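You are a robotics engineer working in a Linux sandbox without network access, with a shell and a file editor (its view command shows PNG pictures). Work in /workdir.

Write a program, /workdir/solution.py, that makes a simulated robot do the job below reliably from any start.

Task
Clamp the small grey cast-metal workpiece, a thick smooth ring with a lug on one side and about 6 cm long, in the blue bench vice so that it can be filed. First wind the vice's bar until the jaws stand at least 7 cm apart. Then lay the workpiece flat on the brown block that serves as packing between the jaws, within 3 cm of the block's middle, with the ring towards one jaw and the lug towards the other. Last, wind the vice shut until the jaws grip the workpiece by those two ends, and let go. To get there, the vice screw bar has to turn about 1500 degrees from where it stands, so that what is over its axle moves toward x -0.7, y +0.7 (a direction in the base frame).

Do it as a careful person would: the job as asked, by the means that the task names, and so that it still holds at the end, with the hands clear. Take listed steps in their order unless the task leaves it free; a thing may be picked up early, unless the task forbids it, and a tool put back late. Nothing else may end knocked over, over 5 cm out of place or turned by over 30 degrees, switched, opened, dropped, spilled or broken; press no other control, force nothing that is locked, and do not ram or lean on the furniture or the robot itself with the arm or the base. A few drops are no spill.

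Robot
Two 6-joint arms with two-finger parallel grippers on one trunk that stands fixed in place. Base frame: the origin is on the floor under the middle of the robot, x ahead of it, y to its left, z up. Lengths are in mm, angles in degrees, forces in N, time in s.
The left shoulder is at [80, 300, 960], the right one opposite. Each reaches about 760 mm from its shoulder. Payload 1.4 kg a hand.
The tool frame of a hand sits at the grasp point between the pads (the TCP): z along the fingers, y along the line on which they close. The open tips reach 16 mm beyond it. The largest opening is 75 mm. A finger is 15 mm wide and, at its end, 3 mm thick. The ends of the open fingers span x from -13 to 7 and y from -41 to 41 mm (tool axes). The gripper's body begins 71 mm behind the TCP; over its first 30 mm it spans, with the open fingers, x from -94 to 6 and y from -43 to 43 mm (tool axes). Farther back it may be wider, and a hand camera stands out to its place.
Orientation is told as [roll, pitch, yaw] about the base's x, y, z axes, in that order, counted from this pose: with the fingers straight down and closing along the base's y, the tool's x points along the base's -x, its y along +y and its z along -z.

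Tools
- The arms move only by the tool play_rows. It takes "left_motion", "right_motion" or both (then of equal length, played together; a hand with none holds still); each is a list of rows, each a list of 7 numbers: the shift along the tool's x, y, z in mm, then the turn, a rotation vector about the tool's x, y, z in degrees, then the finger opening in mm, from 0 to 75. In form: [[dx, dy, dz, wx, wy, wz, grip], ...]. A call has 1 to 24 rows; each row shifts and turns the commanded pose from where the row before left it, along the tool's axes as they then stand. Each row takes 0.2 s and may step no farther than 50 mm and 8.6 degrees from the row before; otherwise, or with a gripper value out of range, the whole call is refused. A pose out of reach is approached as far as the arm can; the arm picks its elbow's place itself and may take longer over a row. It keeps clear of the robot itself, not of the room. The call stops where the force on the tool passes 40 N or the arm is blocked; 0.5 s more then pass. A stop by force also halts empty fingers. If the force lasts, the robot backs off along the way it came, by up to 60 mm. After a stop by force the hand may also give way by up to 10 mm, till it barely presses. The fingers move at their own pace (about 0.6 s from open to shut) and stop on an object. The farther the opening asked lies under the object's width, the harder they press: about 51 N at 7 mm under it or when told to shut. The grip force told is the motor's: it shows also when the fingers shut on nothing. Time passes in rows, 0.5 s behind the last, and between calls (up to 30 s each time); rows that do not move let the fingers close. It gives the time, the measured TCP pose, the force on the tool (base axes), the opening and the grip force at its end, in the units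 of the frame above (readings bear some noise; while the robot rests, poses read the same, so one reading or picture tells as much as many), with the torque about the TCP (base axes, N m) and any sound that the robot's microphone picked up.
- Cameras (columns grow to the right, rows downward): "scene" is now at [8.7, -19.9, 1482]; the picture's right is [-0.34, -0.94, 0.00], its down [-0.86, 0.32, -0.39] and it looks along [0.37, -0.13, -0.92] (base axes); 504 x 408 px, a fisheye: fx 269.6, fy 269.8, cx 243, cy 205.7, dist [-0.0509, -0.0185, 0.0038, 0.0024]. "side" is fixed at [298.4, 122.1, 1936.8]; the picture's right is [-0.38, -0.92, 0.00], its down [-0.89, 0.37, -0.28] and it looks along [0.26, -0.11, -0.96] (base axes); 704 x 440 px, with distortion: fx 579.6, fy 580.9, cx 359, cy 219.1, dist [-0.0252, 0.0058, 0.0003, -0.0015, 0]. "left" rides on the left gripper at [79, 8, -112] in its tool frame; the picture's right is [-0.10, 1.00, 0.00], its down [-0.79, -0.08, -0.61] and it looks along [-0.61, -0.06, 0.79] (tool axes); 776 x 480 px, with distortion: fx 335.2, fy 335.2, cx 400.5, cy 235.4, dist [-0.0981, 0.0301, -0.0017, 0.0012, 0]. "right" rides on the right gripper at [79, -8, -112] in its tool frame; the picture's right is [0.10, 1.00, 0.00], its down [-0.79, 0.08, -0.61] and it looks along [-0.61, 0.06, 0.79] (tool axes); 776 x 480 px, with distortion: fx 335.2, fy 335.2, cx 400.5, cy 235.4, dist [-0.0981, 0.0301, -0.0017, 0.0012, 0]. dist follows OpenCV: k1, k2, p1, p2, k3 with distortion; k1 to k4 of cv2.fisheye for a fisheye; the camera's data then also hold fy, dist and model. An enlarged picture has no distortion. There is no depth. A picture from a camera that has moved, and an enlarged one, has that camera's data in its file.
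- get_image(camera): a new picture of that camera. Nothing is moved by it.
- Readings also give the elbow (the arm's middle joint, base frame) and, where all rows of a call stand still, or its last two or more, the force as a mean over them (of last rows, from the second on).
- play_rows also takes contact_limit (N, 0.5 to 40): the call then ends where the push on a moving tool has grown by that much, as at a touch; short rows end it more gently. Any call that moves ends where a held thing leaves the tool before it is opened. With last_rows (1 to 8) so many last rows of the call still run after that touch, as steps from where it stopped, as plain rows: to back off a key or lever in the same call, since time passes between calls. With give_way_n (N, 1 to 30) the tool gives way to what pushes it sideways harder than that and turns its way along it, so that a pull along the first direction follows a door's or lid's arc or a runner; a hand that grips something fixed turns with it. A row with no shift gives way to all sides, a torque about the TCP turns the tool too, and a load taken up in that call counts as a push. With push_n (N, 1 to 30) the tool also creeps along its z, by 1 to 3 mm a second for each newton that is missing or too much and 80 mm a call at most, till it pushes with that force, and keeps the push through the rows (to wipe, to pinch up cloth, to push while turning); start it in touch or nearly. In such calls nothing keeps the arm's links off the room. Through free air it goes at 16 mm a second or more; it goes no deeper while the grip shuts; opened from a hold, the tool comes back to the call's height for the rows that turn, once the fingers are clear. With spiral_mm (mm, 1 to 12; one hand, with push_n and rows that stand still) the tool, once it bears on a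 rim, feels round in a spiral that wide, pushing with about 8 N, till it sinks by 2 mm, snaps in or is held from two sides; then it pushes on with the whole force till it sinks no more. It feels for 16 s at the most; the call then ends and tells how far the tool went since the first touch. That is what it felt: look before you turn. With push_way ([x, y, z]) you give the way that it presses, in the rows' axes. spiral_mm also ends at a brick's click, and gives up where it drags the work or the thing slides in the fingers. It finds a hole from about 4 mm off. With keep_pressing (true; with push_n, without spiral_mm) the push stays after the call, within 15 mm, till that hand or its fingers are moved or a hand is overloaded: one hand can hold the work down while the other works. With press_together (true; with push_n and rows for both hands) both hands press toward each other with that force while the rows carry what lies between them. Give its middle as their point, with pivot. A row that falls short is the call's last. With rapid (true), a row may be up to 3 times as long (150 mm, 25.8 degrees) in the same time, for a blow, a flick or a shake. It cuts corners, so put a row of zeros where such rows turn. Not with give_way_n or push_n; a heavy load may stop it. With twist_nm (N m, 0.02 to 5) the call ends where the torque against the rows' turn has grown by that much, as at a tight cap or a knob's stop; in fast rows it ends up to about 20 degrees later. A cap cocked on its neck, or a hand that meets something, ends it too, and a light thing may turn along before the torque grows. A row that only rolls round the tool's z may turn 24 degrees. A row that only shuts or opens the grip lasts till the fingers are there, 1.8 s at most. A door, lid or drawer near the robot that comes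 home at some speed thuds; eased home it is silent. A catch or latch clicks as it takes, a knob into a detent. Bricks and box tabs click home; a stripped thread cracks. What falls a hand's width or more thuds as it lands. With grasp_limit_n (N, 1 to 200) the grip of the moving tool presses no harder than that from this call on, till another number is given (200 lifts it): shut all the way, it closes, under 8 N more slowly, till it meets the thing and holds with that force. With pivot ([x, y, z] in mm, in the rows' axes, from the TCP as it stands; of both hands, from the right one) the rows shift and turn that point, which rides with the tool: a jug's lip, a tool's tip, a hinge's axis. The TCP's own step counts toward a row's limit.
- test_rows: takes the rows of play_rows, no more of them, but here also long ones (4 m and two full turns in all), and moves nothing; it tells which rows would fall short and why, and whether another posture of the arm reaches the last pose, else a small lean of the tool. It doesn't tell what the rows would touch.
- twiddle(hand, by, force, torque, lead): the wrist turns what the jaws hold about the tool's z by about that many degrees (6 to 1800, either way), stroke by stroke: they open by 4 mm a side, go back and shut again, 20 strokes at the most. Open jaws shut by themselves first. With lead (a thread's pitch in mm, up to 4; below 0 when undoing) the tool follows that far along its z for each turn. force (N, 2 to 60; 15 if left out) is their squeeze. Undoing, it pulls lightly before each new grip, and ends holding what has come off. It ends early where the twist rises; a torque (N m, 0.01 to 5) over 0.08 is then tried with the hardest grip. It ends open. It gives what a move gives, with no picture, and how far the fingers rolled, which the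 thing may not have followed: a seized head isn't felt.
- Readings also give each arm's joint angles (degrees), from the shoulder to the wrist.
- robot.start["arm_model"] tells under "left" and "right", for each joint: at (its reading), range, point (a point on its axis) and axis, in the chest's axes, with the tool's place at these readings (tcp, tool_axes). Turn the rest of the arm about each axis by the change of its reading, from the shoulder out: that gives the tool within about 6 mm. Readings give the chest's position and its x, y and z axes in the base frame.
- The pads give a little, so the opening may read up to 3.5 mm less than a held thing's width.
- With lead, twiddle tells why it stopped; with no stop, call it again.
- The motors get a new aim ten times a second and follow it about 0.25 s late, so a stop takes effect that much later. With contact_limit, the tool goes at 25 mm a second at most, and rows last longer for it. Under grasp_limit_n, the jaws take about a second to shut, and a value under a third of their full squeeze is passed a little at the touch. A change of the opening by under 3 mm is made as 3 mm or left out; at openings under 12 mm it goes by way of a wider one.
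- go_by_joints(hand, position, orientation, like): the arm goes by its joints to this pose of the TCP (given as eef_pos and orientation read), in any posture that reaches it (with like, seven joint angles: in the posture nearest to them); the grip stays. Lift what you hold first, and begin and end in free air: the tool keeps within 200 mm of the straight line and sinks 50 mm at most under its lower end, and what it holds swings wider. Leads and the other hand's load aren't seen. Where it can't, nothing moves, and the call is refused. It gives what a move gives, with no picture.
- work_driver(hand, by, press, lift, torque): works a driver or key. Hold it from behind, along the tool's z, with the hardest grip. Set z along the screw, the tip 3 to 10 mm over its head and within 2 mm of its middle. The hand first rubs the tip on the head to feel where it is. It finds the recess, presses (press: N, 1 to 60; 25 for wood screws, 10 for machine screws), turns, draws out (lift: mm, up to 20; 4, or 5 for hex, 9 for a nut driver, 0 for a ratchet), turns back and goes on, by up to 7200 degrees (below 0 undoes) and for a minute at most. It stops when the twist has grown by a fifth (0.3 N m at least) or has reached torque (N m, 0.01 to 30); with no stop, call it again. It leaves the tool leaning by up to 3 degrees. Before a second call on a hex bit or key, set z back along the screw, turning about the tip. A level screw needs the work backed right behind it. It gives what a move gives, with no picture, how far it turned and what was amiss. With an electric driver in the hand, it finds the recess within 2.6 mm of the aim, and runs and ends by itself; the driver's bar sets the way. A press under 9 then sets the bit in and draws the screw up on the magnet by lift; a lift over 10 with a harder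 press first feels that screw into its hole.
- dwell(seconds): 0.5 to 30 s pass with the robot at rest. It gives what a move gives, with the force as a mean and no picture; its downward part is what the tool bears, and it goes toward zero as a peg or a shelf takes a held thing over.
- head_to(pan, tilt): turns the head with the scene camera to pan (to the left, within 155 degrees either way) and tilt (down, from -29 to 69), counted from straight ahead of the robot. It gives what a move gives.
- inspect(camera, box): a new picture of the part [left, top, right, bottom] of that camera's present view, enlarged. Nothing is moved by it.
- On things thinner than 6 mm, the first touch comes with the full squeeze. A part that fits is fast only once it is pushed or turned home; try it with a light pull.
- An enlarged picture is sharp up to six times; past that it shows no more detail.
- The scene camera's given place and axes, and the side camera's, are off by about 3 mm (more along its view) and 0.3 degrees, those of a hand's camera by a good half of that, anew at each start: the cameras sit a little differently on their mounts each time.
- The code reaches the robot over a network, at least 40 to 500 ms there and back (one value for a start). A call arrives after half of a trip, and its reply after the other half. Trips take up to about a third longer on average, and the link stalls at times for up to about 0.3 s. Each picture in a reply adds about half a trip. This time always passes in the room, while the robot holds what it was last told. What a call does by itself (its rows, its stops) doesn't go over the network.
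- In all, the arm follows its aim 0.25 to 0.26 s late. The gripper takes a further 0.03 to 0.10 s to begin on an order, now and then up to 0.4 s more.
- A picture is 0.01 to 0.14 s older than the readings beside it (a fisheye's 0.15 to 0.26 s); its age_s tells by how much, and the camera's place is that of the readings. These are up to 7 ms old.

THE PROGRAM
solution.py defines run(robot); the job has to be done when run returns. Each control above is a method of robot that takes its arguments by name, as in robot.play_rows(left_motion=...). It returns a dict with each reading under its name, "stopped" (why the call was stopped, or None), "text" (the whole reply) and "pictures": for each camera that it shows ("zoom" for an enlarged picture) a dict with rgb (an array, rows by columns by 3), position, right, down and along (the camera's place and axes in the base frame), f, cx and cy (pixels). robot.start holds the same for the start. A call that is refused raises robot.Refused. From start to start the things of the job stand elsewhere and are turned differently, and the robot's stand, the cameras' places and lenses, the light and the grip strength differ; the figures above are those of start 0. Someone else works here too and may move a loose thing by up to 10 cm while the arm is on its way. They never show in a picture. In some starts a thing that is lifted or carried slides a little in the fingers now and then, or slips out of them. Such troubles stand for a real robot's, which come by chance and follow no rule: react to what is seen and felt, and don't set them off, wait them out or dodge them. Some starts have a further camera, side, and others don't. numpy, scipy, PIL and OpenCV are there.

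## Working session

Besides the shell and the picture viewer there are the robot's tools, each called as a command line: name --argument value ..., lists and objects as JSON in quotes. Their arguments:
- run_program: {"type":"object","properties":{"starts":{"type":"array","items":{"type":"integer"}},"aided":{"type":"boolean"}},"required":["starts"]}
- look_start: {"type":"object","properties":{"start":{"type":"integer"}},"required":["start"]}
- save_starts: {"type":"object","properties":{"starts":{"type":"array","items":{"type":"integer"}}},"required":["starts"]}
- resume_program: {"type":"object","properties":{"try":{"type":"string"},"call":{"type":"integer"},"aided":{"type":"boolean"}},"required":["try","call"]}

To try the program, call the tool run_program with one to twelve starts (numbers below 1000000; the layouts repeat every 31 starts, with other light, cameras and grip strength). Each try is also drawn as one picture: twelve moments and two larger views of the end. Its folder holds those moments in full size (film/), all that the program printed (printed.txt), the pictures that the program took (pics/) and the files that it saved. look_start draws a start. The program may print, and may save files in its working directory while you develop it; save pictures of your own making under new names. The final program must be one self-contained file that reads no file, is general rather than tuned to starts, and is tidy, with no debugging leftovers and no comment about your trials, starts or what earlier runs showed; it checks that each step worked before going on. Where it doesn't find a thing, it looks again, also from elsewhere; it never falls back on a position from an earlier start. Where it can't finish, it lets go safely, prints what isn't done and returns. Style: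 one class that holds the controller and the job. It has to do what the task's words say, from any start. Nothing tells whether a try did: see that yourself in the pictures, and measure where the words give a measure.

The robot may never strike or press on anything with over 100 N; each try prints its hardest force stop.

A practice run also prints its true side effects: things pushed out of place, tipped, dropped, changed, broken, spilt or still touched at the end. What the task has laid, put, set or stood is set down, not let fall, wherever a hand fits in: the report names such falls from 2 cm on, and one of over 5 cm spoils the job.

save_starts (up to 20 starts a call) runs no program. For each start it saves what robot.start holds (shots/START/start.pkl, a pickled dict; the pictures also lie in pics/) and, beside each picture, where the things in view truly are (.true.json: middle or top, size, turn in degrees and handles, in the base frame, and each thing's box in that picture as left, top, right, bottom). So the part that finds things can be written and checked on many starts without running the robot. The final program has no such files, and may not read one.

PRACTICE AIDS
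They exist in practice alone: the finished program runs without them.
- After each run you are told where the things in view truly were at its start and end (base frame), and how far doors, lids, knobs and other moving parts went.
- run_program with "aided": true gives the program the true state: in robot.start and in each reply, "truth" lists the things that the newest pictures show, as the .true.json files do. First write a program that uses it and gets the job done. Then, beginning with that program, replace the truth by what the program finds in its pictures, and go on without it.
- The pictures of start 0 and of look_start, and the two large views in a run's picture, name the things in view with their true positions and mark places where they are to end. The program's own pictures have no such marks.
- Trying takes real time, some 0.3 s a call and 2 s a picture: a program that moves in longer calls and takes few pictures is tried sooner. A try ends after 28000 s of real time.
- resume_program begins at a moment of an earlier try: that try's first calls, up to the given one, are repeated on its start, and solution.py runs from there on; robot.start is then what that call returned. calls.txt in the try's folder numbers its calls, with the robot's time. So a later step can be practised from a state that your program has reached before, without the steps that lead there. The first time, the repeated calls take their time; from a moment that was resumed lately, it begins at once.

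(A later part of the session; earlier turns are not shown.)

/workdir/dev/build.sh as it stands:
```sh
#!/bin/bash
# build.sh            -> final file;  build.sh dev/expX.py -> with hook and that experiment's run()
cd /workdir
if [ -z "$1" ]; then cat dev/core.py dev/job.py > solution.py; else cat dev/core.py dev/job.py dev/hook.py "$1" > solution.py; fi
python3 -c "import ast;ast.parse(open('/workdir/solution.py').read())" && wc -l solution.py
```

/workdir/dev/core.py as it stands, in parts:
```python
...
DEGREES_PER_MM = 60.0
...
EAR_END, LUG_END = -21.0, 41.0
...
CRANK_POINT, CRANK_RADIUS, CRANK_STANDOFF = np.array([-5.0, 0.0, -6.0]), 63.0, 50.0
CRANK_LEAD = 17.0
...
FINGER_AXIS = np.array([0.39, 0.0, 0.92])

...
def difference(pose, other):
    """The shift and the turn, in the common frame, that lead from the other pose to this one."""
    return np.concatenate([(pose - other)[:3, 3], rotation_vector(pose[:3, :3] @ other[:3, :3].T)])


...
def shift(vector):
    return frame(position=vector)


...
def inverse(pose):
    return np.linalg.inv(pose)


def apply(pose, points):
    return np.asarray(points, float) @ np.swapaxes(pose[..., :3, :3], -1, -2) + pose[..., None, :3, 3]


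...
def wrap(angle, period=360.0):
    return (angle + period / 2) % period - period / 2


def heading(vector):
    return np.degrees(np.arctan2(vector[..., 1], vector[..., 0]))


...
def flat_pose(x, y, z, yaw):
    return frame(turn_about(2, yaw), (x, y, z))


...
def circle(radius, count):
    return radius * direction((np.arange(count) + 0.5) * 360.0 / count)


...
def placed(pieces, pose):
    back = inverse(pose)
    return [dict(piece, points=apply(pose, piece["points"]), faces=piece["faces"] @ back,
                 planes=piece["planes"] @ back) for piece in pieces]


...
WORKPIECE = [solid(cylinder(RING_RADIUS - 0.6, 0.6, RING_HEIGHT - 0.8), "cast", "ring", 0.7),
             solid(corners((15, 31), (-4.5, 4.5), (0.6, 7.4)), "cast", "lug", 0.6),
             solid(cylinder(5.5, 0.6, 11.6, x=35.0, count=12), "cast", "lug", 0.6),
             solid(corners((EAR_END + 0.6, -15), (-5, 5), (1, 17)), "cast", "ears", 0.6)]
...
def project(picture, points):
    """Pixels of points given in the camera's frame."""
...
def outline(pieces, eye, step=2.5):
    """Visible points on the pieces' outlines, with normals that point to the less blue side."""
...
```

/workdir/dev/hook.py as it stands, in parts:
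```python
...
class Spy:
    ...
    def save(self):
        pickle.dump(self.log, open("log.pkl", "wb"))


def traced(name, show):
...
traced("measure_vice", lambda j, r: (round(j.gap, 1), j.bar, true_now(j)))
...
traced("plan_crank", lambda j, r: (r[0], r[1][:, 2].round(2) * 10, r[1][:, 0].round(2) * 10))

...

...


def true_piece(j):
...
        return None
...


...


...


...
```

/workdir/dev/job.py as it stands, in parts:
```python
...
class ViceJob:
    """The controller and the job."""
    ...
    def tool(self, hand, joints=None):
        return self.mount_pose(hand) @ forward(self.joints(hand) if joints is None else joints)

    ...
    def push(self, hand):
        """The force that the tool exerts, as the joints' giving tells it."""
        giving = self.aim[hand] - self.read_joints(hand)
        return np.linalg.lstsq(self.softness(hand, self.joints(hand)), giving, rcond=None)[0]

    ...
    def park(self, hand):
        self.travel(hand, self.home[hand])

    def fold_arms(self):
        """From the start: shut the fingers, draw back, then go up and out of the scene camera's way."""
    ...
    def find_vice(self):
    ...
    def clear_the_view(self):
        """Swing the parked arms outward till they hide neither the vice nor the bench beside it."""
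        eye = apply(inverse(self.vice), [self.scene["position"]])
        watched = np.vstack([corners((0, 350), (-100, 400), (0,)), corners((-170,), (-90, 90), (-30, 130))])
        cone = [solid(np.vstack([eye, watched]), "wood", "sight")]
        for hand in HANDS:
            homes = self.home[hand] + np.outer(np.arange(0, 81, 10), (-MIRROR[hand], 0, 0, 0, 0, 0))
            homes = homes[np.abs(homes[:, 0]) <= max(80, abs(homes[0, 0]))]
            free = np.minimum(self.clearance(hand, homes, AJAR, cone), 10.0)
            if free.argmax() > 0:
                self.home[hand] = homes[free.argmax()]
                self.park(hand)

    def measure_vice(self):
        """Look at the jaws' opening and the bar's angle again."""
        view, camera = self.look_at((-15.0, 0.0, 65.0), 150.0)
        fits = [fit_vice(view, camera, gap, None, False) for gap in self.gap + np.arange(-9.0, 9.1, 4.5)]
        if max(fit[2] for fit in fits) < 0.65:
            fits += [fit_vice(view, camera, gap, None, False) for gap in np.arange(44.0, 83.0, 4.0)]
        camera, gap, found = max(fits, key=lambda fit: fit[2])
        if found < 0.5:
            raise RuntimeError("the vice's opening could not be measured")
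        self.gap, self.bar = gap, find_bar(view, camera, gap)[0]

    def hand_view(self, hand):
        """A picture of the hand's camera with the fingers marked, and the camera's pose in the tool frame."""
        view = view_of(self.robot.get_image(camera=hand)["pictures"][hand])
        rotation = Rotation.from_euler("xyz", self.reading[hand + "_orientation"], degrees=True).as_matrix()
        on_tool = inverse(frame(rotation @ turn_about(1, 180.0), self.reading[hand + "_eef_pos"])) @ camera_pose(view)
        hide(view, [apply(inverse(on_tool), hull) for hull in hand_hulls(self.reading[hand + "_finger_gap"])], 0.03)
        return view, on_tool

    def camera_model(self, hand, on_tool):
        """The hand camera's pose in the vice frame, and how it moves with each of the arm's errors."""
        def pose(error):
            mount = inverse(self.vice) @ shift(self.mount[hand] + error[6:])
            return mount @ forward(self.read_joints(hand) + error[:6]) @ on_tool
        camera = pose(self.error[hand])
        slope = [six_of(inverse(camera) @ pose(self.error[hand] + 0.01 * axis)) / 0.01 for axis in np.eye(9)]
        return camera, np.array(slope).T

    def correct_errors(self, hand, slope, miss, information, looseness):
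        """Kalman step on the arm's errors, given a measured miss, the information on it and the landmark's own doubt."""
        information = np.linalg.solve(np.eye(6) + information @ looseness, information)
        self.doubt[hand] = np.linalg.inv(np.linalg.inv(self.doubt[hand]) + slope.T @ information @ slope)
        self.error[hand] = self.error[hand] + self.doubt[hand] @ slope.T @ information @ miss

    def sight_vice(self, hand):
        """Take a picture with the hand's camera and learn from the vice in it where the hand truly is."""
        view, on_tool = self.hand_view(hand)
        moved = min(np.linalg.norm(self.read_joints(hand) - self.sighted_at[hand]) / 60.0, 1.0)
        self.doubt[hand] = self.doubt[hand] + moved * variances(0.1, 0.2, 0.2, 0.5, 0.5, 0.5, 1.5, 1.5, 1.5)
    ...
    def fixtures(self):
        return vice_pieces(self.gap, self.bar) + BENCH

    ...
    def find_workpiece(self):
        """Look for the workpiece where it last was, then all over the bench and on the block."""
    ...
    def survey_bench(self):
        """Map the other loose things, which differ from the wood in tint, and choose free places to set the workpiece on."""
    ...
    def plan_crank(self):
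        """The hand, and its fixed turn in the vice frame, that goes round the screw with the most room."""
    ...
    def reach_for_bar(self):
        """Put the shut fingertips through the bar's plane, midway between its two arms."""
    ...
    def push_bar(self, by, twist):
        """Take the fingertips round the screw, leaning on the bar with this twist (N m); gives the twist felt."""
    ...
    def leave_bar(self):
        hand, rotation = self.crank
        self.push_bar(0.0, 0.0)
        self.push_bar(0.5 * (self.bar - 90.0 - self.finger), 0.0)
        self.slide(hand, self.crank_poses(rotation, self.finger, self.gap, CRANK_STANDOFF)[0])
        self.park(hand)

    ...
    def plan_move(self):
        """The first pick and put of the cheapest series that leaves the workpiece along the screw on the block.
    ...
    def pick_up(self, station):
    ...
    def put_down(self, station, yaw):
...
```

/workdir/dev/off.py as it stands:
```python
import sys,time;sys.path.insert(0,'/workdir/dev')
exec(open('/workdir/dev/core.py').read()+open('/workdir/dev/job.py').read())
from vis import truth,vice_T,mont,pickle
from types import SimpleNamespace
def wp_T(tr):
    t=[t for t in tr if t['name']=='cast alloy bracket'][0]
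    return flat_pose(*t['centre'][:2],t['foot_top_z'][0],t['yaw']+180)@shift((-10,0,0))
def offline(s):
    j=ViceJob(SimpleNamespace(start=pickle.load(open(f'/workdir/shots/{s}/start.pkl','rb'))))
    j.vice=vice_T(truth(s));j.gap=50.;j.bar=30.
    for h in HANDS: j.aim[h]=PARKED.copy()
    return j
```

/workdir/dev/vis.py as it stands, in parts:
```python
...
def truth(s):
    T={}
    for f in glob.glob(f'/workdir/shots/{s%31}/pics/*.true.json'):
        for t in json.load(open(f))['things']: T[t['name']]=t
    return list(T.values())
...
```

```bash
cd /workdir && export OMP_NUM_THREADS=1 && python3 - <<'E'
import re
p='dev/job.py'; s=open(p).read()
s=s.replace('''        self.park(hand)

    # ------------------------------------------------------------- planning''','''        self.park(hand)

    def wind(self, by):
        """Turn the bar by this much, or till it goes tight; tells whether it did go tight."""
        self.reach_for_bar()
        sense, goal, twist, running = np.sign(by), self.bar + by, 0.0, []
        self.push_bar(sense * (90.0 - CRANK_LEAD), 0.0)
        for _ in range(int(abs(by) / 40) + 20):
            step = 100.0 if self.gap > LUG_END - EAR_END + 3.0 or sense > 0 else 40.0
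            step = min(step if running else 40.0, sense * (goal - self.bar))
            if step < 6.0:
                break
            before = self.finger
            felt = sense * self.push_bar(sense * step, sense * twist)
            running.append(felt)
            if felt > TIGHT and sense * (self.finger - before) < 0.5 * step:
                self.leave_bar()
                return True
            twist = np.clip(twist + 0.5 * (felt - twist), 0.0, 0.6 * TIGHT)
        self.leave_bar()
        return False

    def open_vice(self):
        """Wind the jaws well apart and leave the bar level, out of the hands' way."""
        for _ in range(5):
            if self.gap > WIDE - 3.0:
                return
            by = (WIDE - self.gap) * DEGREES_PER_MM
            self.wind(by - wrap(self.bar + by - 90.0, 180.0))
            self.measure_vice()
        raise RuntimeError("the vice did not open far enough")

    def shut_vice(self):
        for _ in range(4):
            tight = self.wind((LUG_END - EAR_END - 5.0 - self.gap) * DEGREES_PER_MM)
            self.measure_vice()
            if tight:
                return
        raise RuntimeError("the vice did not go tight")

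    # ------------------------------------------------------------- planning''')
open(p,'w').write(s)
p='dev/core.py'; s=open(p).read()
s=s.replace("CRANK_LEAD = 17.0\n","CRANK_LEAD = 17.0\nWIDE, TIGHT = 76.0, 0.6  # the opening to wind to, and the twist in N m that counts as tight\n")
open(p,'w').write(s)
p='dev/hook.py'; s=open(p).read()
s=s.replace('''traced("sight_vice", lambda j, r, hand, *a: (hand, r, j.error[hand]))\n''','''traced("sight_vice", lambda j, r, hand, *a: (hand, j.error[hand]))\n''')
s+='''

def true_vice(j):
    return j.vice


def true_piece(j):
    """x, y, z, yaw in the job's vice frame, and the tilt"""
    t = j.robot.truth.get("cast alloy bracket")
    if t is None:
        return None
    pose = inverse(j.vice) @ flat_pose(*t["centre"][:2], t["foot_top_z"][0], t["yaw"] + 180) @ shift((-10, 0, 0))
    return np.array([*pose[:3, 3], heading(pose[:3, 0]), t["foot_top_z"][1] - t["foot_top_z"][0]])


def four(pose):
    return np.array([*pose[:3, 3], heading(pose[:3, 0]), np.degrees(np.arccos(np.clip(pose[2, 2], -1, 1)))])


def station_text(st):
    return "%s %s az%.0f t%.0f l%.0f w%.0f" % (st.hand[0], st.place, wrap(st.azimuth), st.tilt, st.lift, np.hypot(*st.way[:2]))


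traced("find_workpiece", lambda j, r: (four(j.piece), "true", true_piece(j)))
traced("sight_workpiece", lambda j, r, hand: (four(r), "true", true_piece(j), j.error[hand]))
traced("sight_load", lambda j, r, hand: (four(r.pose), round(r.ring, 2), round(r.lug, 2), "assumed", four(j.tool(hand) @ j.held[hand]), "true", true_piece(j)))
traced("approach", lambda j, r, hand, pose, *a: (difference(j.tool(hand), pose), "push", j.push(hand), "true", true_piece(j)))
traced("plan_move", lambda j, r: (round(r[3]), station_text(r[0]), station_text(r[1]), r[2]))
traced("pick_up", lambda j, r, st: (j.reading[st.hand + "_finger_gap"], four(j.tool(st.hand) @ j.held[st.hand]), "true", true_piece(j)))
traced("put_down", lambda j, r, st, yaw: (four(j.piece), "true", true_piece(j)))
'''
open(p,'w').write(s)
E
cat > dev/exp6.py <<'E'


def run(robot):
    spy = Spy(robot)
    j = spy.job = ViceJob(spy)
    try:
        j.fold_arms(); j.find_vice()
        j.crank = j.plan_crank()
        j.open_vice()
        j.find_workpiece(); j.survey_bench()
        for _ in range(4):
            pick, put, yaw, cost, _ = j.plan_move()
            j.pick_up(pick); j.put_down(put, yaw); j.park(pick.hand)
            j.find_workpiece()
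            if put.place[2] and yaw % 180 == 0: break
        j.shut_vice()
    except Exception:
        traceback.print_exc(file=__import__("sys").stdout)
    spy.save()
E
dev/build.sh dev/exp6.py; cd dev && timeout 500 python3 t_plan.py 0 1 2 3 6 7 8 9 10 11 12 13
```

```text
1464 solution.py
0 yaw -86 stages [(66, 150), (96, 152), (74, 178), (104, 180)] [51. 53. 50. 52.] 0.3s
    56: l [168. 100.   0.] az-46 t51 l4 w0 -> l [ 74. 178.   0.] az-120 t51 l4 w0 yaw 200.0
    36: r [ 74. 178.   0.] az10 t69 l4 w30 -> r [-28.   0.  92.] az-10 t57 l9 w30 yaw 180.0
1 yaw -74 stages [(66, 174), (60, 144), (88, 154), (90, 192)] [28. 31. 31. 29.] 0.4s
    25: l [ 27. 142.   0.] az-74 t45 l4 w0 -> l [-48.  18.  92.] az0 t45 l4 w30 yaw 0.0
2 yaw 125 stages [(66, 150), (96, 152), (126, 150), (74, 178)] [50. 48. 95. 50.] 0.3s
    60: r [165.  80.   0.] az105 t51 l4 w30 -> r [ 66. 150.   0.] az120 t57 l9 w30 yaw 140.0
    25: l [ 66. 150.   0.] az-10 t57 l4 w0 -> l [-28.   0.  92.] az30 t45 l4 w0 yaw 180.0
3 yaw -13 stages [(66, 174), (84, 150), (90, 192), (56, 142)] [33. 42. 35. 35.] 0.4s
    39: l [ 55. 121.   0.] az-33 t45 l4 w0 -> l [ 66. 174.   0.] az-10 t45 l4 w0 yaw 10.0
    23: r [ 66. 174.   0.] az10 t51 l4 w30 -> r [-48.   0.  92.] az0 t38 l4 w0 yaw 0.0
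6 yaw -92 stages [(66, 174), (60, 144), (88, 154), (90, 192)] [51. 55. 64. 53.] 0.3s
    71: l [ 35. 180.   0.] az-62 t51 l4 w0 -> l [ 66. 174.   0.] az0 t51 l4 w0 yaw 330.0
    53: l [ 66. 174.   0.] az-40 t57 l4 w0 -> l [ 60. 144.   0.] az-10 t57 l4 w0 yaw 0.0
    37: r [ 60. 144.   0.] az0 t57 l9 w30 -> r [-48.   0.  92.] az0 t45 l4 w0 yaw 0.0
7 yaw 11 stages [(66, 150), (96, 152), (74, 178), (104, 180)] [51. 53. 51. 52.] 0.3s
    71: l [148.  83.   0.] az-29 t51 l4 w30 -> l [ 74. 178.   0.] az10 t51 l4 w0 yaw 50.0
    48: l [ 74. 178.   0.] az-120 t51 l4 w0 -> l [ 66. 150.   0.] az0 t51 l4 w0 yaw 170.0
    31: r [ 66. 150.   0.] az-10 t69 l4 w30 -> r [-28.   0.  92.] az0 t57 l9 w70 yaw 180.0
8 yaw -91 stages [(66, 174), (60, 144), (88, 154), (90, 192)] [55. 58. 65. 57.] 0.3s
    83: l [106. 199.   0.] az-41 t51 l4 w30 -> l [ 66. 174.   0.] az-60 t51 l4 w30 yaw 250.0
    51: l [ 66. 174.   0.] az20 t51 l4 w30 -> l [ 66. 174.   0.] az-40 t51 l4 w0 yaw 190.0
    23: l [ 66. 174.   0.] az0 t51 l4 w0 -> l [-28.  18.  92.] az-10 t51 l4 w30 yaw 180.0
9 yaw -147 stages [(66, 174), (60, 144), (88, 154), (90, 192)] [55. 58. 65. 57.] 0.3s
    27: l [ 70. 154.   0.] az3 t51 l4 w0 -> l [-28.   0.  92.] az-30 t51 l9 w30 yaw 180.0
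10 yaw -173 stages [(66, 174), (60, 144), (88, 154), (90, 192)] [51. 55. 64. 53.] 0.3s
    27: r [ 61. 193.   0.] az7 t63 l4 w30 -> r [-28.   0.  92.] az0 t51 l4 w0 yaw 180.0
11 yaw 22 stages [(66, 174), (60, 144), (88, 154), (90, 192)] [54. 58. 65. 57.] 0.3s
    78: l [ 64. 147.   0.] az-28 t51 l4 w0 -> l [ 66. 174.   0.] az20 t51 l4 w30 yaw 70.0
    50: l [ 66. 174.   0.] az-60 t51 l4 w30 -> l [ 66. 174.   0.] az10 t51 l4 w0 yaw 140.0
    23: l [ 66. 174.   0.] az-50 t51 l4 w0 -> l [-28.  18.  92.] az-10 t51 l4 w30 yaw 180.0
12 yaw -154 stages [(66, 150), (74, 178), (96, 152), (96, 198)] [34. 32. 43. 33.] 0.3s
    22: r [ 76. 147.   0.] az6 t45 l4 w0 -> r [-28.   0.  92.] az-20 t38 l4 w0 yaw 180.0
13 yaw -121 stages [(66, 150), (96, 152), (74, 178), (126, 150)] [18. 19. 18. 19.] 0.5s
    19: l [139. 185.   0.] az39 t30 l4 w0 -> l [-28.   0.  92.] az-20 t30 l4 w0 yaw 180.0
```

run_program --starts '[13,1]' --aided true

```text
start 13: the program ran to its end; ended at 61 s after 35 calls; force stops 1, the hardest at 43 N; side effects: vice screw is still touched; picture: runs/012_start13/film.png
truly, at the start (base frame, mm): vice screw bar middle [421.0, 251.0, 914.0], turned to 3000.0 degrees (shut 0.0, open 200.0); cast alloy bracket middle [477.0, 557.0, 877.0], turned 104.0 degrees; sanding block middle [489.0, 320.0, 945.0], turned -45.0 degrees; front wheel axle middle [298.0, 593.0, 878.0], turned 45.0 degrees; axle nut middle [363.0, 528.0, 878.0], turned 45.0 degrees; greasy drive sprocket middle [339.0, 636.0, 873.0], turned -45.0 degrees; kitchen scale tare button middle [480.0, 713.0, 887.0], slid to -0.0 (shut 0.0, open 2.0); vice jaw middle [473.0, 304.0, 938.0], slid to 50.0 (shut 0.0, open 80.0); left steel cupboard door middle [298.0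, -705.0, 920.0], turned to 0.0 degrees (shut 0.0, open 105.0); kitchen scale middle [502.0, 813.0, 877.0], turned -45.0 degrees
truly, at the end (base frame, mm): vice screw bar middle [410.0, 240.0, 914.0], turned to 3933.0 degrees (shut 0.0, open 200.0); cast alloy bracket middle [477.0, 557.0, 877.0], turned 104.0 degrees; sanding block middle [478.0, 309.0, 945.0], turned -45.0 degrees; vice jaw middle [462.0, 293.0, 938.0], slid to 65.5 (shut 0.0, open 80.0); axle nut middle [363.0, 528.0, 878.0], turned 45.0 degrees; front wheel axle middle [298.0, 593.0, 878.0], turned 45.0 degrees; greasy drive sprocket middle [339.0, 636.0, 873.0], turned -45.0 degrees; kitchen scale tare button middle [480.0, 713.0, 887.0], slid to -0.0 (shut 0.0, open 2.0)
truly, parts that move: vice screw bar turns from 0 (shut) to 200 (open) degrees: 3000 at the start, 3000 to 3933 on the way, 3933 at the end; kitchen scale tare button slides from 0 (shut) to 2 (open) mm: -0 at the start, -0 to -0 on the way, -0 at the end; vice jaw slides from 0 (shut) to 80 (open) mm: 50 at the start, 50 to 65.5 on the way, 65.5 at the end; left steel cupboard door turns from 0 (shut) to 105 (open) degrees: 0 at the start, 0 to 0 on the way, 0 at the end
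 R 68 x -2.4', [3195.3, 53.3], array([ 5.9,  3.1, -0.9]))
#26 t=40 cpu=0.0 push_bar: ('by 100 ff 0.19 felt 0.22 finger 479 bar 496 gap 60.2 R 57 x 0.6', [3293.2, 54.9], array([ 5.6,  0.8, -4.7]))
#27 t=43 cpu=0.0 push_bar: ('by 100 ff 0.20 felt 0.15 finger 578 bar 595 gap 61.9 R 63 x -1.0', [3383.3, 56.4], array([ 3.4, -3.5, -0.6]))
#28 t=45 cpu=0.0 push_bar: ('by 100 ff 0.17 felt 0.14 finger 658 bar 675 gap 63.2 R 52 x -5.6', [3459.2, 57.7], array([3.6, 1.2, 2.5]))
#29 t=47 cpu=0.0 push_bar: ('by 100 ff 0.16 felt 0.30 finger 744 bar 761 gap 64.6 R 40 x -4.8', [3553.9, 59.2], array([13.9,  7.4, -2. ]))
#30 t=49 cpu=0.0 push_bar: ('by 100 ff 0.23 felt 0.24 finger 841 bar 858 gap 66.2 R 61 x -0.3', [3652.3, 60.9], array([ 2.9,  0.5, -4.9]))
#31 t=52 cpu=0.0 push_bar: ('by 100 ff 0.24 felt 0.14 finger 940 bar 957 gap 67.9 R 63 x -0.5', [3745.4, 62.4], array([ 3.3, -3.5, -0.6]))
#32 t=54 cpu=0.0 push_bar: ('by 100 ff 0.19 felt 0.17 finger 1025 bar 1042 gap 69.3 R 52 x -4.0', [3826.2, 63.8], array([0.8, 1. , 3.3]))
#33 t=56 cpu=0.0 push_bar: ('by 100 ff 0.18 felt 0.33 finger 1115 bar 1132 gap 70.8 R 46 x -3.9', [3922.2, 65.4], array([12.4,  6.8, -2.5]))
#34 t=58 cpu=0.0 push_bar: ('by 100 ff 0.25 felt 0.47 finger 1126 bar 1143 gap 71.0 R 36 x -2.9', [3931.6, 65.5], array([ 33.2,   6.8, -11.6]))
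  #35 STOP stopped in row 13 (right hand): the force on the tool passed its limit at 43 N (the readings are from after the stop); the commanded pose is now the measured one
Traceback (most recent call last):
  File "solution.py", line 1454, in run
    j.open_vice()
    ~~~~~~~~~~~^^
  File "solution.py", line 1209, in open_vice
    self.wind(by - wrap(self.bar + by - 90.0, 180.0))
    ~~~~~~~~~^^^^^^^^^^^^^^^^^^^^^^^^^^^^^^^^^^^^^^^^
  File "solution.py", line 1194, in wind
    felt = sense * self.push_bar(sense * step, sense * twist)
                   ~~~~~~~~~~~~~^^^^^^^^^^^^^^^^^^^^^^^^^^^^^
  File "solution.py", line 1384, in method
    result = plain(self, *args, **kwargs)
  File "solution.py", line 1170, in push_bar
    self.move(hand, joints + np.einsum("njk,nk->nj", self.softness(hand, joints), force), 22.0)
    ~~~~~~~~~^^^^^^^^^^^^^^^^^^^^^^^^^^^^^^^^^^^^^^^^^^^^^^^^^^^^^^^^^^^^^^^^^^^^^^^^^^^^^^^^^^
  File "solution.py", line 801, in move
    raise RuntimeError(self.reading["stopped"])
RuntimeError: stopped in row 13 (right hand): the force on the tool passed its limit at 43 N (the readings are from after the stop); the commanded pose is now the measured one

start 1: the program ran to its end; ended at 158 s after 88 calls; force stops 0; side effects: none; picture: runs/012_start1/film.png
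truly, at the start (base frame, mm): vice screw bar middle [425.0, -70.0, 914.0], turned to 3000.0 degrees (shut 0.0, open 200.0); cast alloy bracket middle [577.0, 62.0, 877.0], turned 106.0 degrees; sanding block middle [522.0, -70.0, 945.0], turned -90.0 degrees; front wheel axle middle [580.0, 259.0, 878.0], turned 0.0 degrees; axle nut middle [580.0, 167.0, 878.0], turned 0.0 degrees; greasy drive sprocket middle [640.0, 260.0, 873.0], turned -90.0 degrees; vice jaw middle [500.0, -70.0, 938.0], slid to 50.0 (shut 0.0, open 80.0); kitchen scale tare button middle [794.0, 215.0, 887.0], slid to -0.0 (shut 0.0, open 2.0); red sorting tray middle [770.0, -470.0, 978.0], turned -90.0 degrees
truly, at the end (base frame, mm): vice screw bar middle [416.0, -70.0, 914.0], turned to 3533.2 degrees (shut 0.0, open 200.0); cast alloy bracket middle [518.0, -50.0, 969.0], turned -180.0 degrees; sanding block middle [513.0, -70.0, 945.0], turned -90.0 degrees; vice jaw middle [491.0, -70.0, 938.0], slid to 58.9 (shut 0.0, open 80.0); front wheel axle middle [580.0, 259.0, 878.0], turned 0.0 degrees; axle nut middle [580.0, 167.0, 878.0], turned 0.0 degrees; greasy drive sprocket middle [640.0, 260.0, 873.0], turned -90.0 degrees
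truly, parts that move: vice screw bar turns from 0 (shut) to 200 (open) degrees: 3000 at the start, 3000 to 4494.9 on the way, 3533.2 at the end; vice jaw slides from 0 (shut) to 80 (open) mm: 50 at the start, 50 to 74.9 on the way, 58.9 at the end; kitchen scale tare button slides from 0 (shut) to 2 (open) mm: -0 at the start, -0 to -0 on the way, -0 at the end; bench grinder switch turns from -7 (shut) to 7 (open) degrees: -7 at the start, -7 to -7 on the way, -7 at the end
 ('by -100 ff -0.06 felt -0.18 finger -174 bar -11 gap 75.3 R 53 x -3.0', [4395.6, 73.3], array([ 1. ,  3.3, -1.9]))
#70 t=126 cpu=0.0 push_bar: ('by -100 ff -0.12 felt -0.16 finger -269 bar -106 gap 73.7 R 52 x -5.1', [4311.7, 71.9], array([1.8, 2.9, 3. ]))
#71 t=128 cpu=0.0 push_bar: ('by -100 ff -0.14 felt -0.19 finger -364 bar -201 gap 72.2 R 45 x -8.2', [4207.2, 70.1], array([ 4.6, -4.3,  3.2]))
#72 t=130 cpu=0.0 push_bar: ('by -100 ff -0.16 felt -0.20 finger -459 bar -296 gap 70.6 R 60 x -3.8', [4116.6, 68.6], array([ 2.6, -2.1, -3.8]))
#73 t=132 cpu=0.0 push_bar: ('by -100 ff -0.18 felt -0.16 finger -559 bar -396 gap 68.9 R 69 x -3.6', [4016.1, 66.9], array([ 1.9,  3. , -1.3]))
#74 t=134 cpu=0.0 push_bar: ('by -100 ff -0.17 felt -0.25 finger -649 bar -486 gap 67.4 R 59 x -3.2', [3929.9, 65.5], array([0.9, 0.3, 4.7]))
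#75 t=136 cpu=0.0 push_bar: ('by -100 ff -0.21 felt -0.13 finger -753 bar -590 gap 65.7 R 68 x -5.1', [3822.2, 63.7], array([ 1.5, -2.7,  0.7]))
#76 t=138 cpu=0.0 push_bar: ('by -100 ff -0.17 felt -0.20 finger -844 bar -681 gap 64.1 R 58 x -2.0', [3727.8, 62.1], array([ 1.9,  0.2, -4.1]))
#77 t=140 cpu=0.0 push_bar: ('by -40 ff -0.19 felt -0.15 finger -884 bar -721 gap 63.5 R 60 x -2.0', [3689.3, 61.5], array([ 1.6,  1.8, -2.7]))
#78 t=141 cpu=0.0 push_bar: ('by -40 ff -0.17 felt -0.18 finger -922 bar -759 gap 62.8 R 68 x -3.1', [3652.6, 60.9], array([1.5, 2.8, 0.1]))
#79 t=142 cpu=0.0 push_bar: ('by -40 ff -0.17 felt -0.15 finger -960 bar -797 gap 62.2 R 63 x -1.7', [3617.5, 60.3], array([1.4, 2.4, 1.3]))
#80 t=144 cpu=0.0 push_bar: ('by -40 ff -0.16 felt -0.16 finger -995 bar -832 gap 61.6 R 60 x -1.8', [3584.7, 59.7], array([0.9, 1.1, 2.8]))
#81 t=145 cpu=0.0 push_bar: ('by -40 ff -0.16 felt -0.25 finger -1020 bar -857 gap 61.2 R 57 x -3.0', [3554.4, 59.2], array([ 1.4, -1.8,  4. ]))
#82 t=147 cpu=0.0 push_bar: ('by -40 ff -0.20 felt -0.39 finger -1040 bar -877 gap 60.9 R 53 x -5.3', [3535.1, 58.9], array([ 3.8, -5.2,  5.5]))
#83 t=148 cpu=0.0 push_bar: ('by -40 ff -0.30 felt -0.63 finger -1043 bar -880 gap 60.8 R 52 x -6.4', [3533.2, 58.9], array([  6.5, -11.4,   4.8]))
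#84 t=150 cpu=0.0 push_bar: ('by 0 ff 0.00 felt -0.09 finger -1039 bar -880 gap 60.8 R 58 x -3.0', [3533.2, 58.9], array([ 2.4, -1.1,  1. ]))
#85 t=151 cpu=0.0 push_bar: ('by 34 ff 0.00 felt 0.01 finger -1011 bar -880 gap 60.8 R 64 x -0.9', [3533.2, 58.9], array([ 1.6, -0.1, -0.3]))
#88 t=157 cpu=0.1 measure_vice: (np.float64(61.0), np.float64(24.0), [3533.2, 58.9])
```

View /workdir/runs/012_start1/film.png

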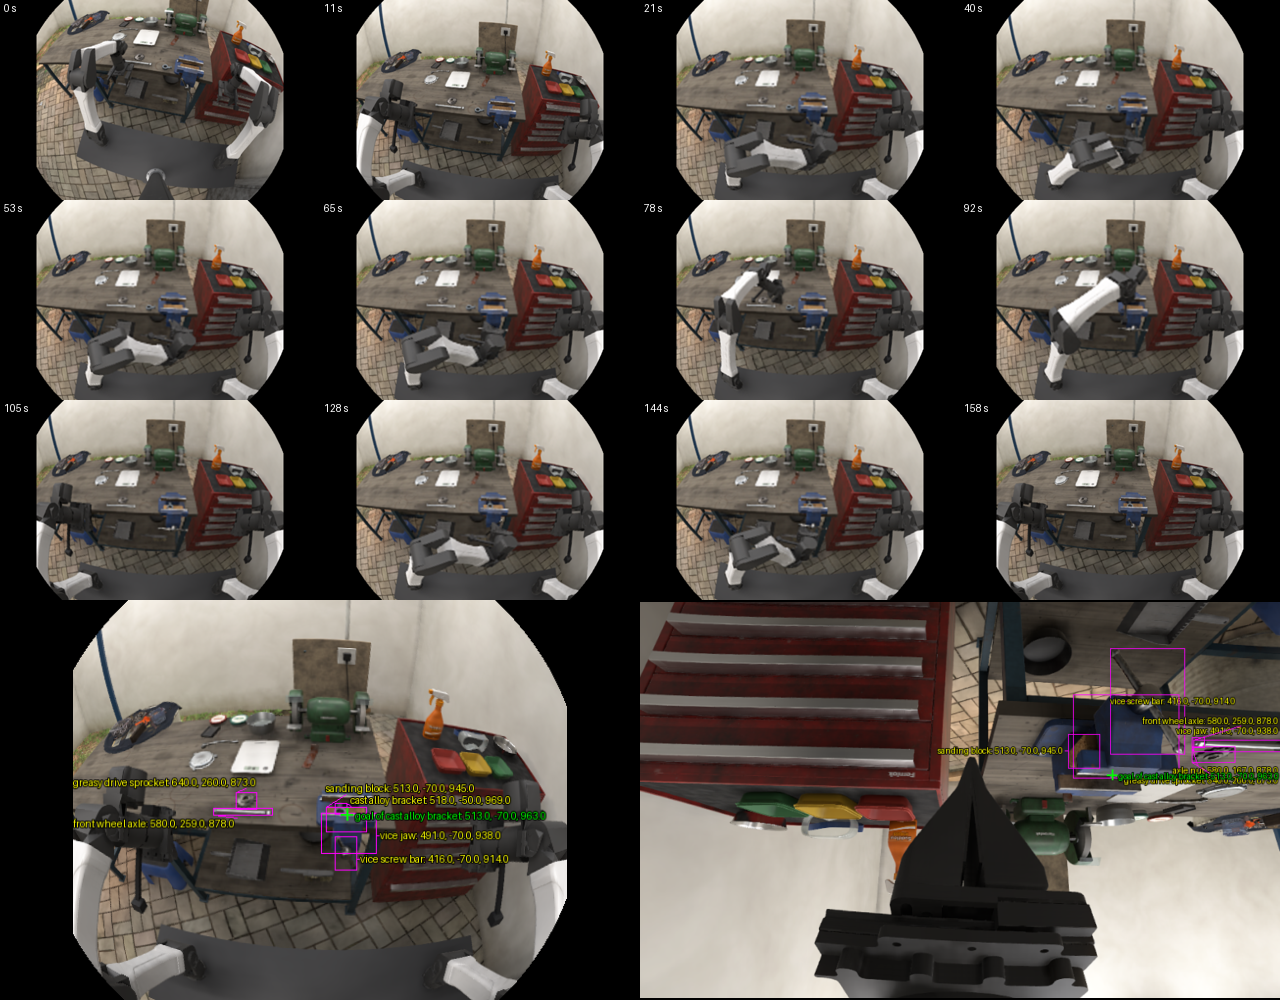

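```bash
cd /workdir && sed -i 's/np.float64//g; s/array//g' runs/012_start*/printed.txt; grep -v push_bar runs/012_start1/printed.txt; echo; head -30 runs/012_start13/printed.txt
```

```text
#10 t=14 cpu=1.4 find_vice: (([548.8, -69.4, 869. ,   0. ,   0. ,   0. ]), (52.1), (30.0))
#10 t=14 cpu=0.4 plan_crank: ('left', ([ 9.7, -1.7, -1.7]), ([ 1.7,  9.8, -0. ]))
   hand fit: found 0.86 cam miss [ 2.9 -8.2  4.1 -2.4 -2.1  2.2] tcp miss [ 2.1  2.  -4.9] sigma [1.1 2.8 1.3 0.8 0.3 0.3]
#13 t=21 cpu=0.1 sight_vice: ('left', ([ 0.3,  0.2,  0.3, -0.4,  2.1,  3. ,  2. ,  1.7, -1. ]))
   hand fit: found 0.86 cam miss [-2.4 -0.7 -2.3 -0.7  0.8 -0.4] tcp miss [-2.7  1.6  0.5] sigma [5.5 4.8 3.1 1.6 1.2 1.3]
#15 t=23 cpu=0.1 sight_vice: ('left', ([ 0.1,  0.3,  0.3, -0.7,  2.1,  2.9,  2. ,  3.1, -0.9]))
#16 t=25 cpu=0.0 approach: (([-0.6, -1.2, -1.6, -0.1,  0.3,  0.1]), 'push', ([1. , 0.3, 0. ]), 'true', ([ 25.5, 141. ,  -1. , -74. ,  18. ]))
#40 t=70 cpu=0.1 measure_vice: ((76.9), (85.5), [4494.9, 74.9])
#41 t=70 cpu=2.6 find_workpiece: (([ 25.3, 141. ,  -0. , -73.9,   0. ]), 'true', ([ 25.5, 141. ,  -1. , -74. ,  18. ]))
#42 t=70 cpu=0.4 plan_move: (23, 'l [ 25.3 141.   -0. ] az-74 t45 l4 w0', 'l [-48.5  18.   92. ] az0 t45 l4 w30', (0.0))
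   hand fit: found 0.84 cam miss [ 3.   4.2 -6.1  1.2  0.3 -2. ] tcp miss [4.6 5.6 2.7] sigma [2.5 2.1 0.7 0.4 0.4 0.2]
#44 t=78 cpu=0.1 sight_vice: ('left', ([-0.1,  0.9, -1. ,  1.1,  1.4,  1.5,  5.1,  9. ,  3.1]))
#44 t=78 cpu=0.2 sight_workpiece: (([ 27.2, 141.6,  -1.1, -75. ,   0. ]), 'true', ([ 25.5, 141. ,  -1. , -74. ,  18. ]), ([-0.1,  0.9, -1. ,  1.2,  1.4,  1.4,  4.9,  8.6,  2.9]))
#47 t=83 cpu=0.0 approach: (([-0.4,  0.3,  1.3, -0.1,  0.1, -0.1]), 'push', ([ 0.9, -1.1, -2.3]), 'true', ([ 25.5, 141. ,  -1. , -74. ,  18. ]))
#49 t=87 cpu=0.3 pick_up: (32.5, ([ 26.6, 142.7,  40.7, -75. ,   0.4]), 'true', ([ 24.5, 141. ,  40. , -74. ,  18. ]))
   hand fit: found 0.73 cam miss [-3.8 -0.5 -0.1  0.   0.8  0. ] tcp miss [-0.1 -1.8 -0.6] sigma [0.7 0.6 0.5 0.2 0.2 0.2]
#51 t=92 cpu=0.1 sight_vice: ('left', ([ 0.1,  1.1, -0.9,  1. ,  1.1,  1.1,  3. ,  5.7,  4.1]))
#51 t=92 cpu=0.3 sight_load: (([-51.5,  48.5, 143.6,  11.7,   0.6]), (1.0), (0.5), 'assumed', ([-49.1,  48.3, 142.3,   0.2,   0.3]), 'true', ([-49.8,  48.5, 142. ,  -0. ,  18. ]))
#52 t=94 cpu=0.0 approach: (([-0.1,  0.6, -0.9, -0. ,  0.1,  0.2]), 'push', ([ 0.8,  0.2, -0.4]), 'true', ([-48.8,  44.5, 132. ,  -0. ,  19. ]))
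#55 t=98 cpu=0.0 approach: (([ 1.1,  0.8,  0.5,  0.1, -0.2,  0.3]), 'push', ([ 1.2, -0. , -1.1]), 'true', ([-47.8,  19.5,  92. ,  -0. ,  19. ]))
#57 t=102 cpu=0.4 put_down: (([-47.4,  18.8,  92. ,   0.3,   0. ]), 'true', ([-47.8,  19.5,  91. ,  -0. ,  18. ]))
#59 t=105 cpu=2.6 find_workpiece: (([-47.9,  19.4,  92. ,   0.8,   0. ]), 'true', ([-47.8,  19.5,  91. ,  -0. ,  18. ]))
   hand fit: found 0.90 cam miss [-0.8 -4.8 -0.4 -2.3 -0.3  1.1] tcp miss [-3.   2.4 -2.1] sigma [1.  2.6 1.5 0.7 0.3 0.3]
#62 t=114 cpu=0.1 sight_vice: ('left', ([-0. ,  1.1, -1.1,  0.9,  1.7,  2. ,  3.1,  5.8,  2.4]))
   hand fit: found 0.81 cam miss [-0.5 -2.2 -0.8 -0.7  0.1  0.2] tcp miss [-0.8  1.6 -0.2] sigma [1.  2.9 1.6 0.8 0.3 0.3]
#64 t=115 cpu=0.1 sight_vice: ('left', ([-0. ,  1.1, -1.1,  0.8,  1.7,  2.1,  3.3,  6.1,  2.1]))
#65 t=117 cpu=0.0 approach: (([-0.5, -1.4,  1. , -0.1, -0. , -0.1]), 'push', ([ 0.9,  0.3, -0.2]), 'true', ([-47.8,  19.5,  91. ,  -0. ,  18. ]))
#88 t=157 cpu=0.1 measure_vice: ((61.0), (24.0), [3533.2, 58.9])

#11 t=14 cpu=1.8 find_vice: (([505.5, 342.2, 864. ,   0. ,   0. ,  44.7]), (52.5), (30.0))
#11 t=14 cpu=0.5 plan_crank: ('right', ([ 9.7, -1.7, -1.7]), ([ 1.7,  9.8, -0. ]))
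   hand fit: found 0.79 cam miss [ -3.7   0.7 -23.8   0.5   4.1   2. ] tcp miss [-14.1  17.7   5.4] sigma [1.4 2.7 1.3 0.6 0.3 0.3]
#14 t=20 cpu=0.1 sight_vice: ('right', ([ 1.9,  0.1,  1.1, -5.7,  1.3, -2.7, -7.7, -5. , -4. ]))
   hand fit: found 0.97 cam miss [-5.  -7.4 -0.  -2.3  2.   0.1] tcp miss [-0.5  3.2 -0.4] sigma [5.5 3.6 3.8 1.3 1.3 1.5]
#16 t=21 cpu=0.1 sight_vice: ('right', ([ 2.1,  0.1,  1.1, -6. ,  2. , -3. , -8.7, -4.2, -3.9]))
#17 t=22 cpu=0.0 approach: (([-0.5,  1.5,  0.7,  0.3, -0.4,  0.2]), 'push', ([ 2.6,  0.4, -0.7]), 'true', ([ 135.9,  181.3,    4. , -120.7,   18. ]))
#19 t=24 cpu=0.0 push_bar: ('by 73 ff 0.00 felt 0.22 finger -43 bar 30 gap 52.5 R 51 x -1.4', [3000.0, 50.0], ([5.7, 5.6, 0.4]))
#20 t=26 cpu=0.0 push_bar: ('by 40 ff 0.00 felt 0.19 finger -44 bar 30 gap 52.5 R 54 x 0.1', [3000.0, 50.0], ([-1.9,  3.6,  1.3]))
#21 t=28 cpu=0.0 push_bar: ('by 100 ff 0.09 felt 0.36 finger -36 bar 30 gap 52.5 R 51 x 0.5', [3000.0, 50.0], ([17.5, 11.4, -3.5]))
#22 t=31 cpu=0.0 push_bar: ('by 100 ff 0.23 felt 0.37 finger 63 bar 80 gap 53.3 R 97 x -7.7', [3035.6, 50.6], ([ 6.3,  0.5, -4. ]))
#23 t=34 cpu=0.0 push_bar: ('by 100 ff 0.30 felt 0.07 finger 187 bar 204 gap 55.4 R 110 x -7.0', [3085.8, 51.4], ([-5.5, -0.3,  2.5]))
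#24 t=36 cpu=0.0 push_bar: ('by 100 ff 0.18 felt 0.14 finger 293 bar 310 gap 57.1 R 81 x 4.3', [3094.7, 51.6], ([-2.7,  0.1,  1.9]))
#25 t=38 cpu=0.0 push_bar: ('by 100 ff 0.16 felt 0.21 finger 393 bar 410 gap 58.8 R 68 x -2.4', [3195.3, 53.3], ([ 5.9,  3.1, -0.9]))
#26 t=40 cpu=0.0 push_bar: ('by 100 ff 0.19 felt 0.22 finger 479 bar 496 gap 60.2 R 57 x 0.6', [3293.2, 54.9], ([ 5.6,  0.8, -4.7]))
#27 t=43 cpu=0.0 push_bar: ('by 100 ff 0.20 felt 0.15 finger 578 bar 595 gap 61.9 R 63 x -1.0', [3383.3, 56.4], ([ 3.4, -3.5, -0.6]))
#28 t=45 cpu=0.0 push_bar: ('by 100 ff 0.17 felt 0.14 finger 658 bar 675 gap 63.2 R 52 x -5.6', [3459.2, 57.7], ([3.6, 1.2, 2.5]))
#29 t=47 cpu=0.0 push_bar: ('by 100 ff 0.16 felt 0.30 finger 744 bar 761 gap 64.6 R 40 x -4.8', [3553.9, 59.2], ([13.9,  7.4, -2. ]))
#30 t=49 cpu=0.0 push_bar: ('by 100 ff 0.23 felt 0.24 finger 841 bar 858 gap 66.2 R 61 x -0.3', [3652.3, 60.9], ([ 2.9,  0.5, -4.9]))
#31 t=52 cpu=0.0 push_bar: ('by 100 ff 0.24 felt 0.14 finger 940 bar 957 gap 67.9 R 63 x -0.5', [3745.4, 62.4], ([ 3.3, -3.5, -0.6]))
#32 t=54 cpu=0.0 push_bar: ('by 100 ff 0.19 felt 0.17 finger 1025 bar 1042 gap 69.3 R 52 x -4.0', [3826.2, 63.8], ([0.8, 1. , 3.3]))
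#33 t=56 cpu=0.0 push_bar: ('by 100 ff 0.18 felt 0.33 finger 1115 bar 1132 gap 70.8 R 46 x -3.9', [3922.2, 65.4], ([12.4,  6.8, -2.5]))
#34 t=58 cpu=0.0 push_bar: ('by 100 ff 0.25 felt 0.47 finger 1126 bar 1143 gap 71.0 R 36 x -2.9', [3931.6, 65.5], ([ 33.2,   6.8, -11.6]))
  #35 STOP stopped in row 13 (right hand): the force on the tool passed its limit at 43 N (the readings are from after the stop); the commanded pose is now the measured one
Traceback (most recent call last):
  File "solution.py", line 1454, in run
    j.open_vice()
    ~~~~~~~~~~~^^
  File "solution.py", line 1209, in open_vice
    self.wind(by - wrap(self.bar + by - 90.0, 180.0))
```

```bash
cd /workdir && ls runs/012_start13/film runs/012_start13/pics; cat dev/t_log.py dev/t_crank.py
```

```text
runs/012_start13/film:
00_0s.png
01_6s.png
02_10s.png
03_13s.png
04_19s.png
05_26s.png
06_31s.png
07_38s.png
08_45s.png
09_51s.png
10_58s.png
11_61s.png

runs/012_start13/pics:
000_left.json
000_left.png
000_right.json
000_right.png
000_scene.json
000_scene.png
000_side.json
000_side.png
007_scene.json
007_scene.png
008_zoom.json
008_zoom.png
010_scene.json
010_scene.png
012_zoom.json
012_zoom.png
016_right.json
016_right.png
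018_right.json
018_right.png
from off import *
np.set_printoptions(precision=1,suppress=True,linewidth=200)
L=pickle.load(open(sys.argv[1]+'/log.pkl','rb'));a,b=int(sys.argv[2]),int(sys.argv[3])
for e,nx in zip(L,L[1:]+L[-1:]):
    if a<=e['n']<=b and e['name']=='play_rows':
        hand='left' if 'left_motion' in e['kwargs'] else 'right'
        r=e['reply'];q=(np.array(r[hand+'_joint angles'])[[0,1,3,4,5,6]]-(0,0,0,0,90,0))*(MIRROR[hand],1,1,1,MIRROR[hand],MIRROR[hand])
        aim=nx['state']['aim'][hand]
        extra=[l for l in r['text'].split('\n') if not l.startswith(('left','right','chest','head','time_s','truth'))]
        print(e['n'],len(e['kwargs'][hand+'_motion']),'t',r['time_s'],'aim',aim,'q',q,'d',forward(q)[:3,3]-forward(aim)[:3,3],'F',r[hand+'_ft_force'],r[hand+'_finger_gap'],' | '.join(extra)[:300])
from off import *
np.set_printoptions(precision=2,suppress=True,linewidth=200)
for s in [0,1,2,3,4,5,6,12,13,15,16,17,23,27]:
    j=offline(s);h,R=j.plan_crank()
    a,g=corners(np.arange(0,360,30),(48.,80.)).T
    q=j.solve(h,j.crank_poses(R,a,g));m,r=j.body_balls(h,q,0.)
    room=(distance_to(vice_pieces(0.0)[len(FIXED_HALF):], m + np.outer(g, (1, 0, 0))[:, None])- r).min()
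    print(s,h,R[:,2],R[:,0],'taper %.0f'%np.degrees(np.arccos(R[0]@FINGER_AXIS)),'room %.1f'%room,q.min(0).round(),q.max(0).round())
```

View /workdir/runs/012_start13/film.png

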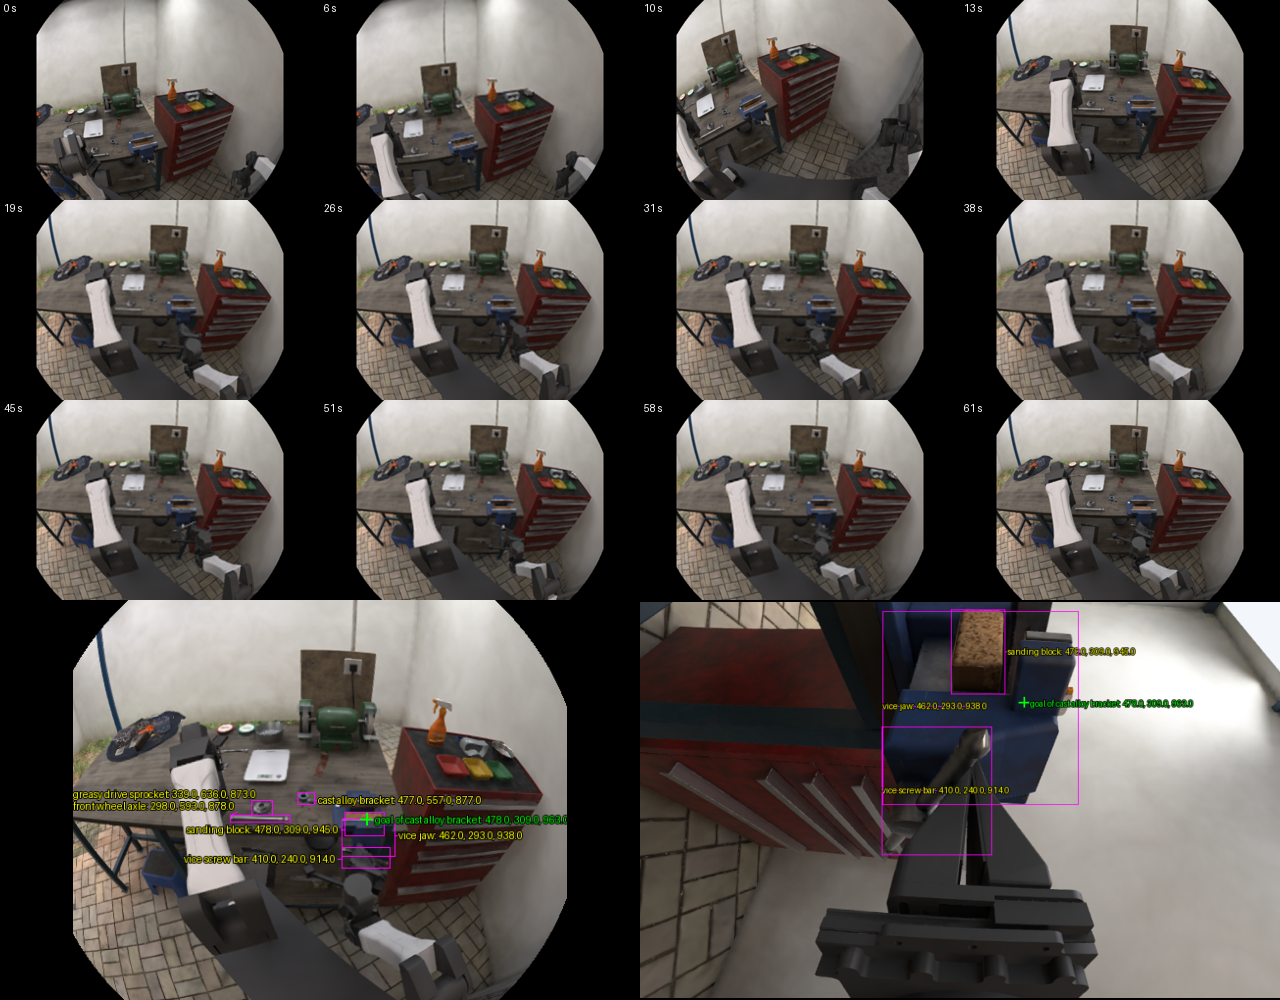

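```bash
cd /workdir && export OMP_NUM_THREADS=1 && cat > dev/t_over.py <<'E'
"""t_over.py run n... : hand pictures with the model drawn as the job believed after the picture"""
from off import *
np.set_printoptions(precision=1,suppress=True,linewidth=200)
def job_at(L,n):
    e=[e for e in L if e['n']==n][0]
    j=offline(0);vars(j).update(e['state']);return j,e
def draw(img,view,camera,pieces,col):
    ed=outline(pieces,camera[:3,3],1.5)
    P=apply(inverse(camera),ed['point']);ok=P[:,2]>15
    for p in project(view,P[ok]).astype(int): cv2.circle(img,tuple(p.tolist()),0,col,-1)
if __name__=='__main__':
    L=pickle.load(open(sys.argv[1]+'/log.pkl','rb'));ims=[]
    for n in map(int,sys.argv[2:]):
        j,e=job_at(L,n);hand=e['kwargs']['camera']
        j.robot=SimpleNamespace(get_image=lambda camera:e['reply'])
        view,on_tool=j.hand_view(hand)
        img=view['rgb'].copy()
        draw(img,view,j.tool(hand)@on_tool,j.fixtures(),(255,0,0))
        nx=[x for x in L if x['n']==n+1]
        if nx: j.error=nx[0]['state']['error']
        draw(img,view,j.tool(hand)@on_tool,j.fixtures(),(0,255,0))
        if j.piece is not None:
            pose=j.piece if j.held[hand] is None else j.tool(hand)@j.held[hand]
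            draw(img,view,j.tool(hand)@on_tool,placed(WORKPIECE,pose),(255,255,0))
        tip=project(view,apply(inverse(on_tool),[(6.5,0,16),(-5,0,16)])).astype(int)
        for p in tip: cv2.circle(img,tuple(p.tolist()),2,(255,0,255),-1)
        ims.append(img)
    while len(ims)%2 and len(ims)>1: ims.append(0*ims[0])
    out=ims[0] if len(ims)==1 else np.vstack([np.hstack(ims[k:k+2]) for k in range(0,len(ims),2)])
    cv2.imwrite('/workdir/v/over.png',out[...,::-1])
E
cd dev && python3 t_over.py ../runs/012_start13 14 16
```

```text
(no output)
```

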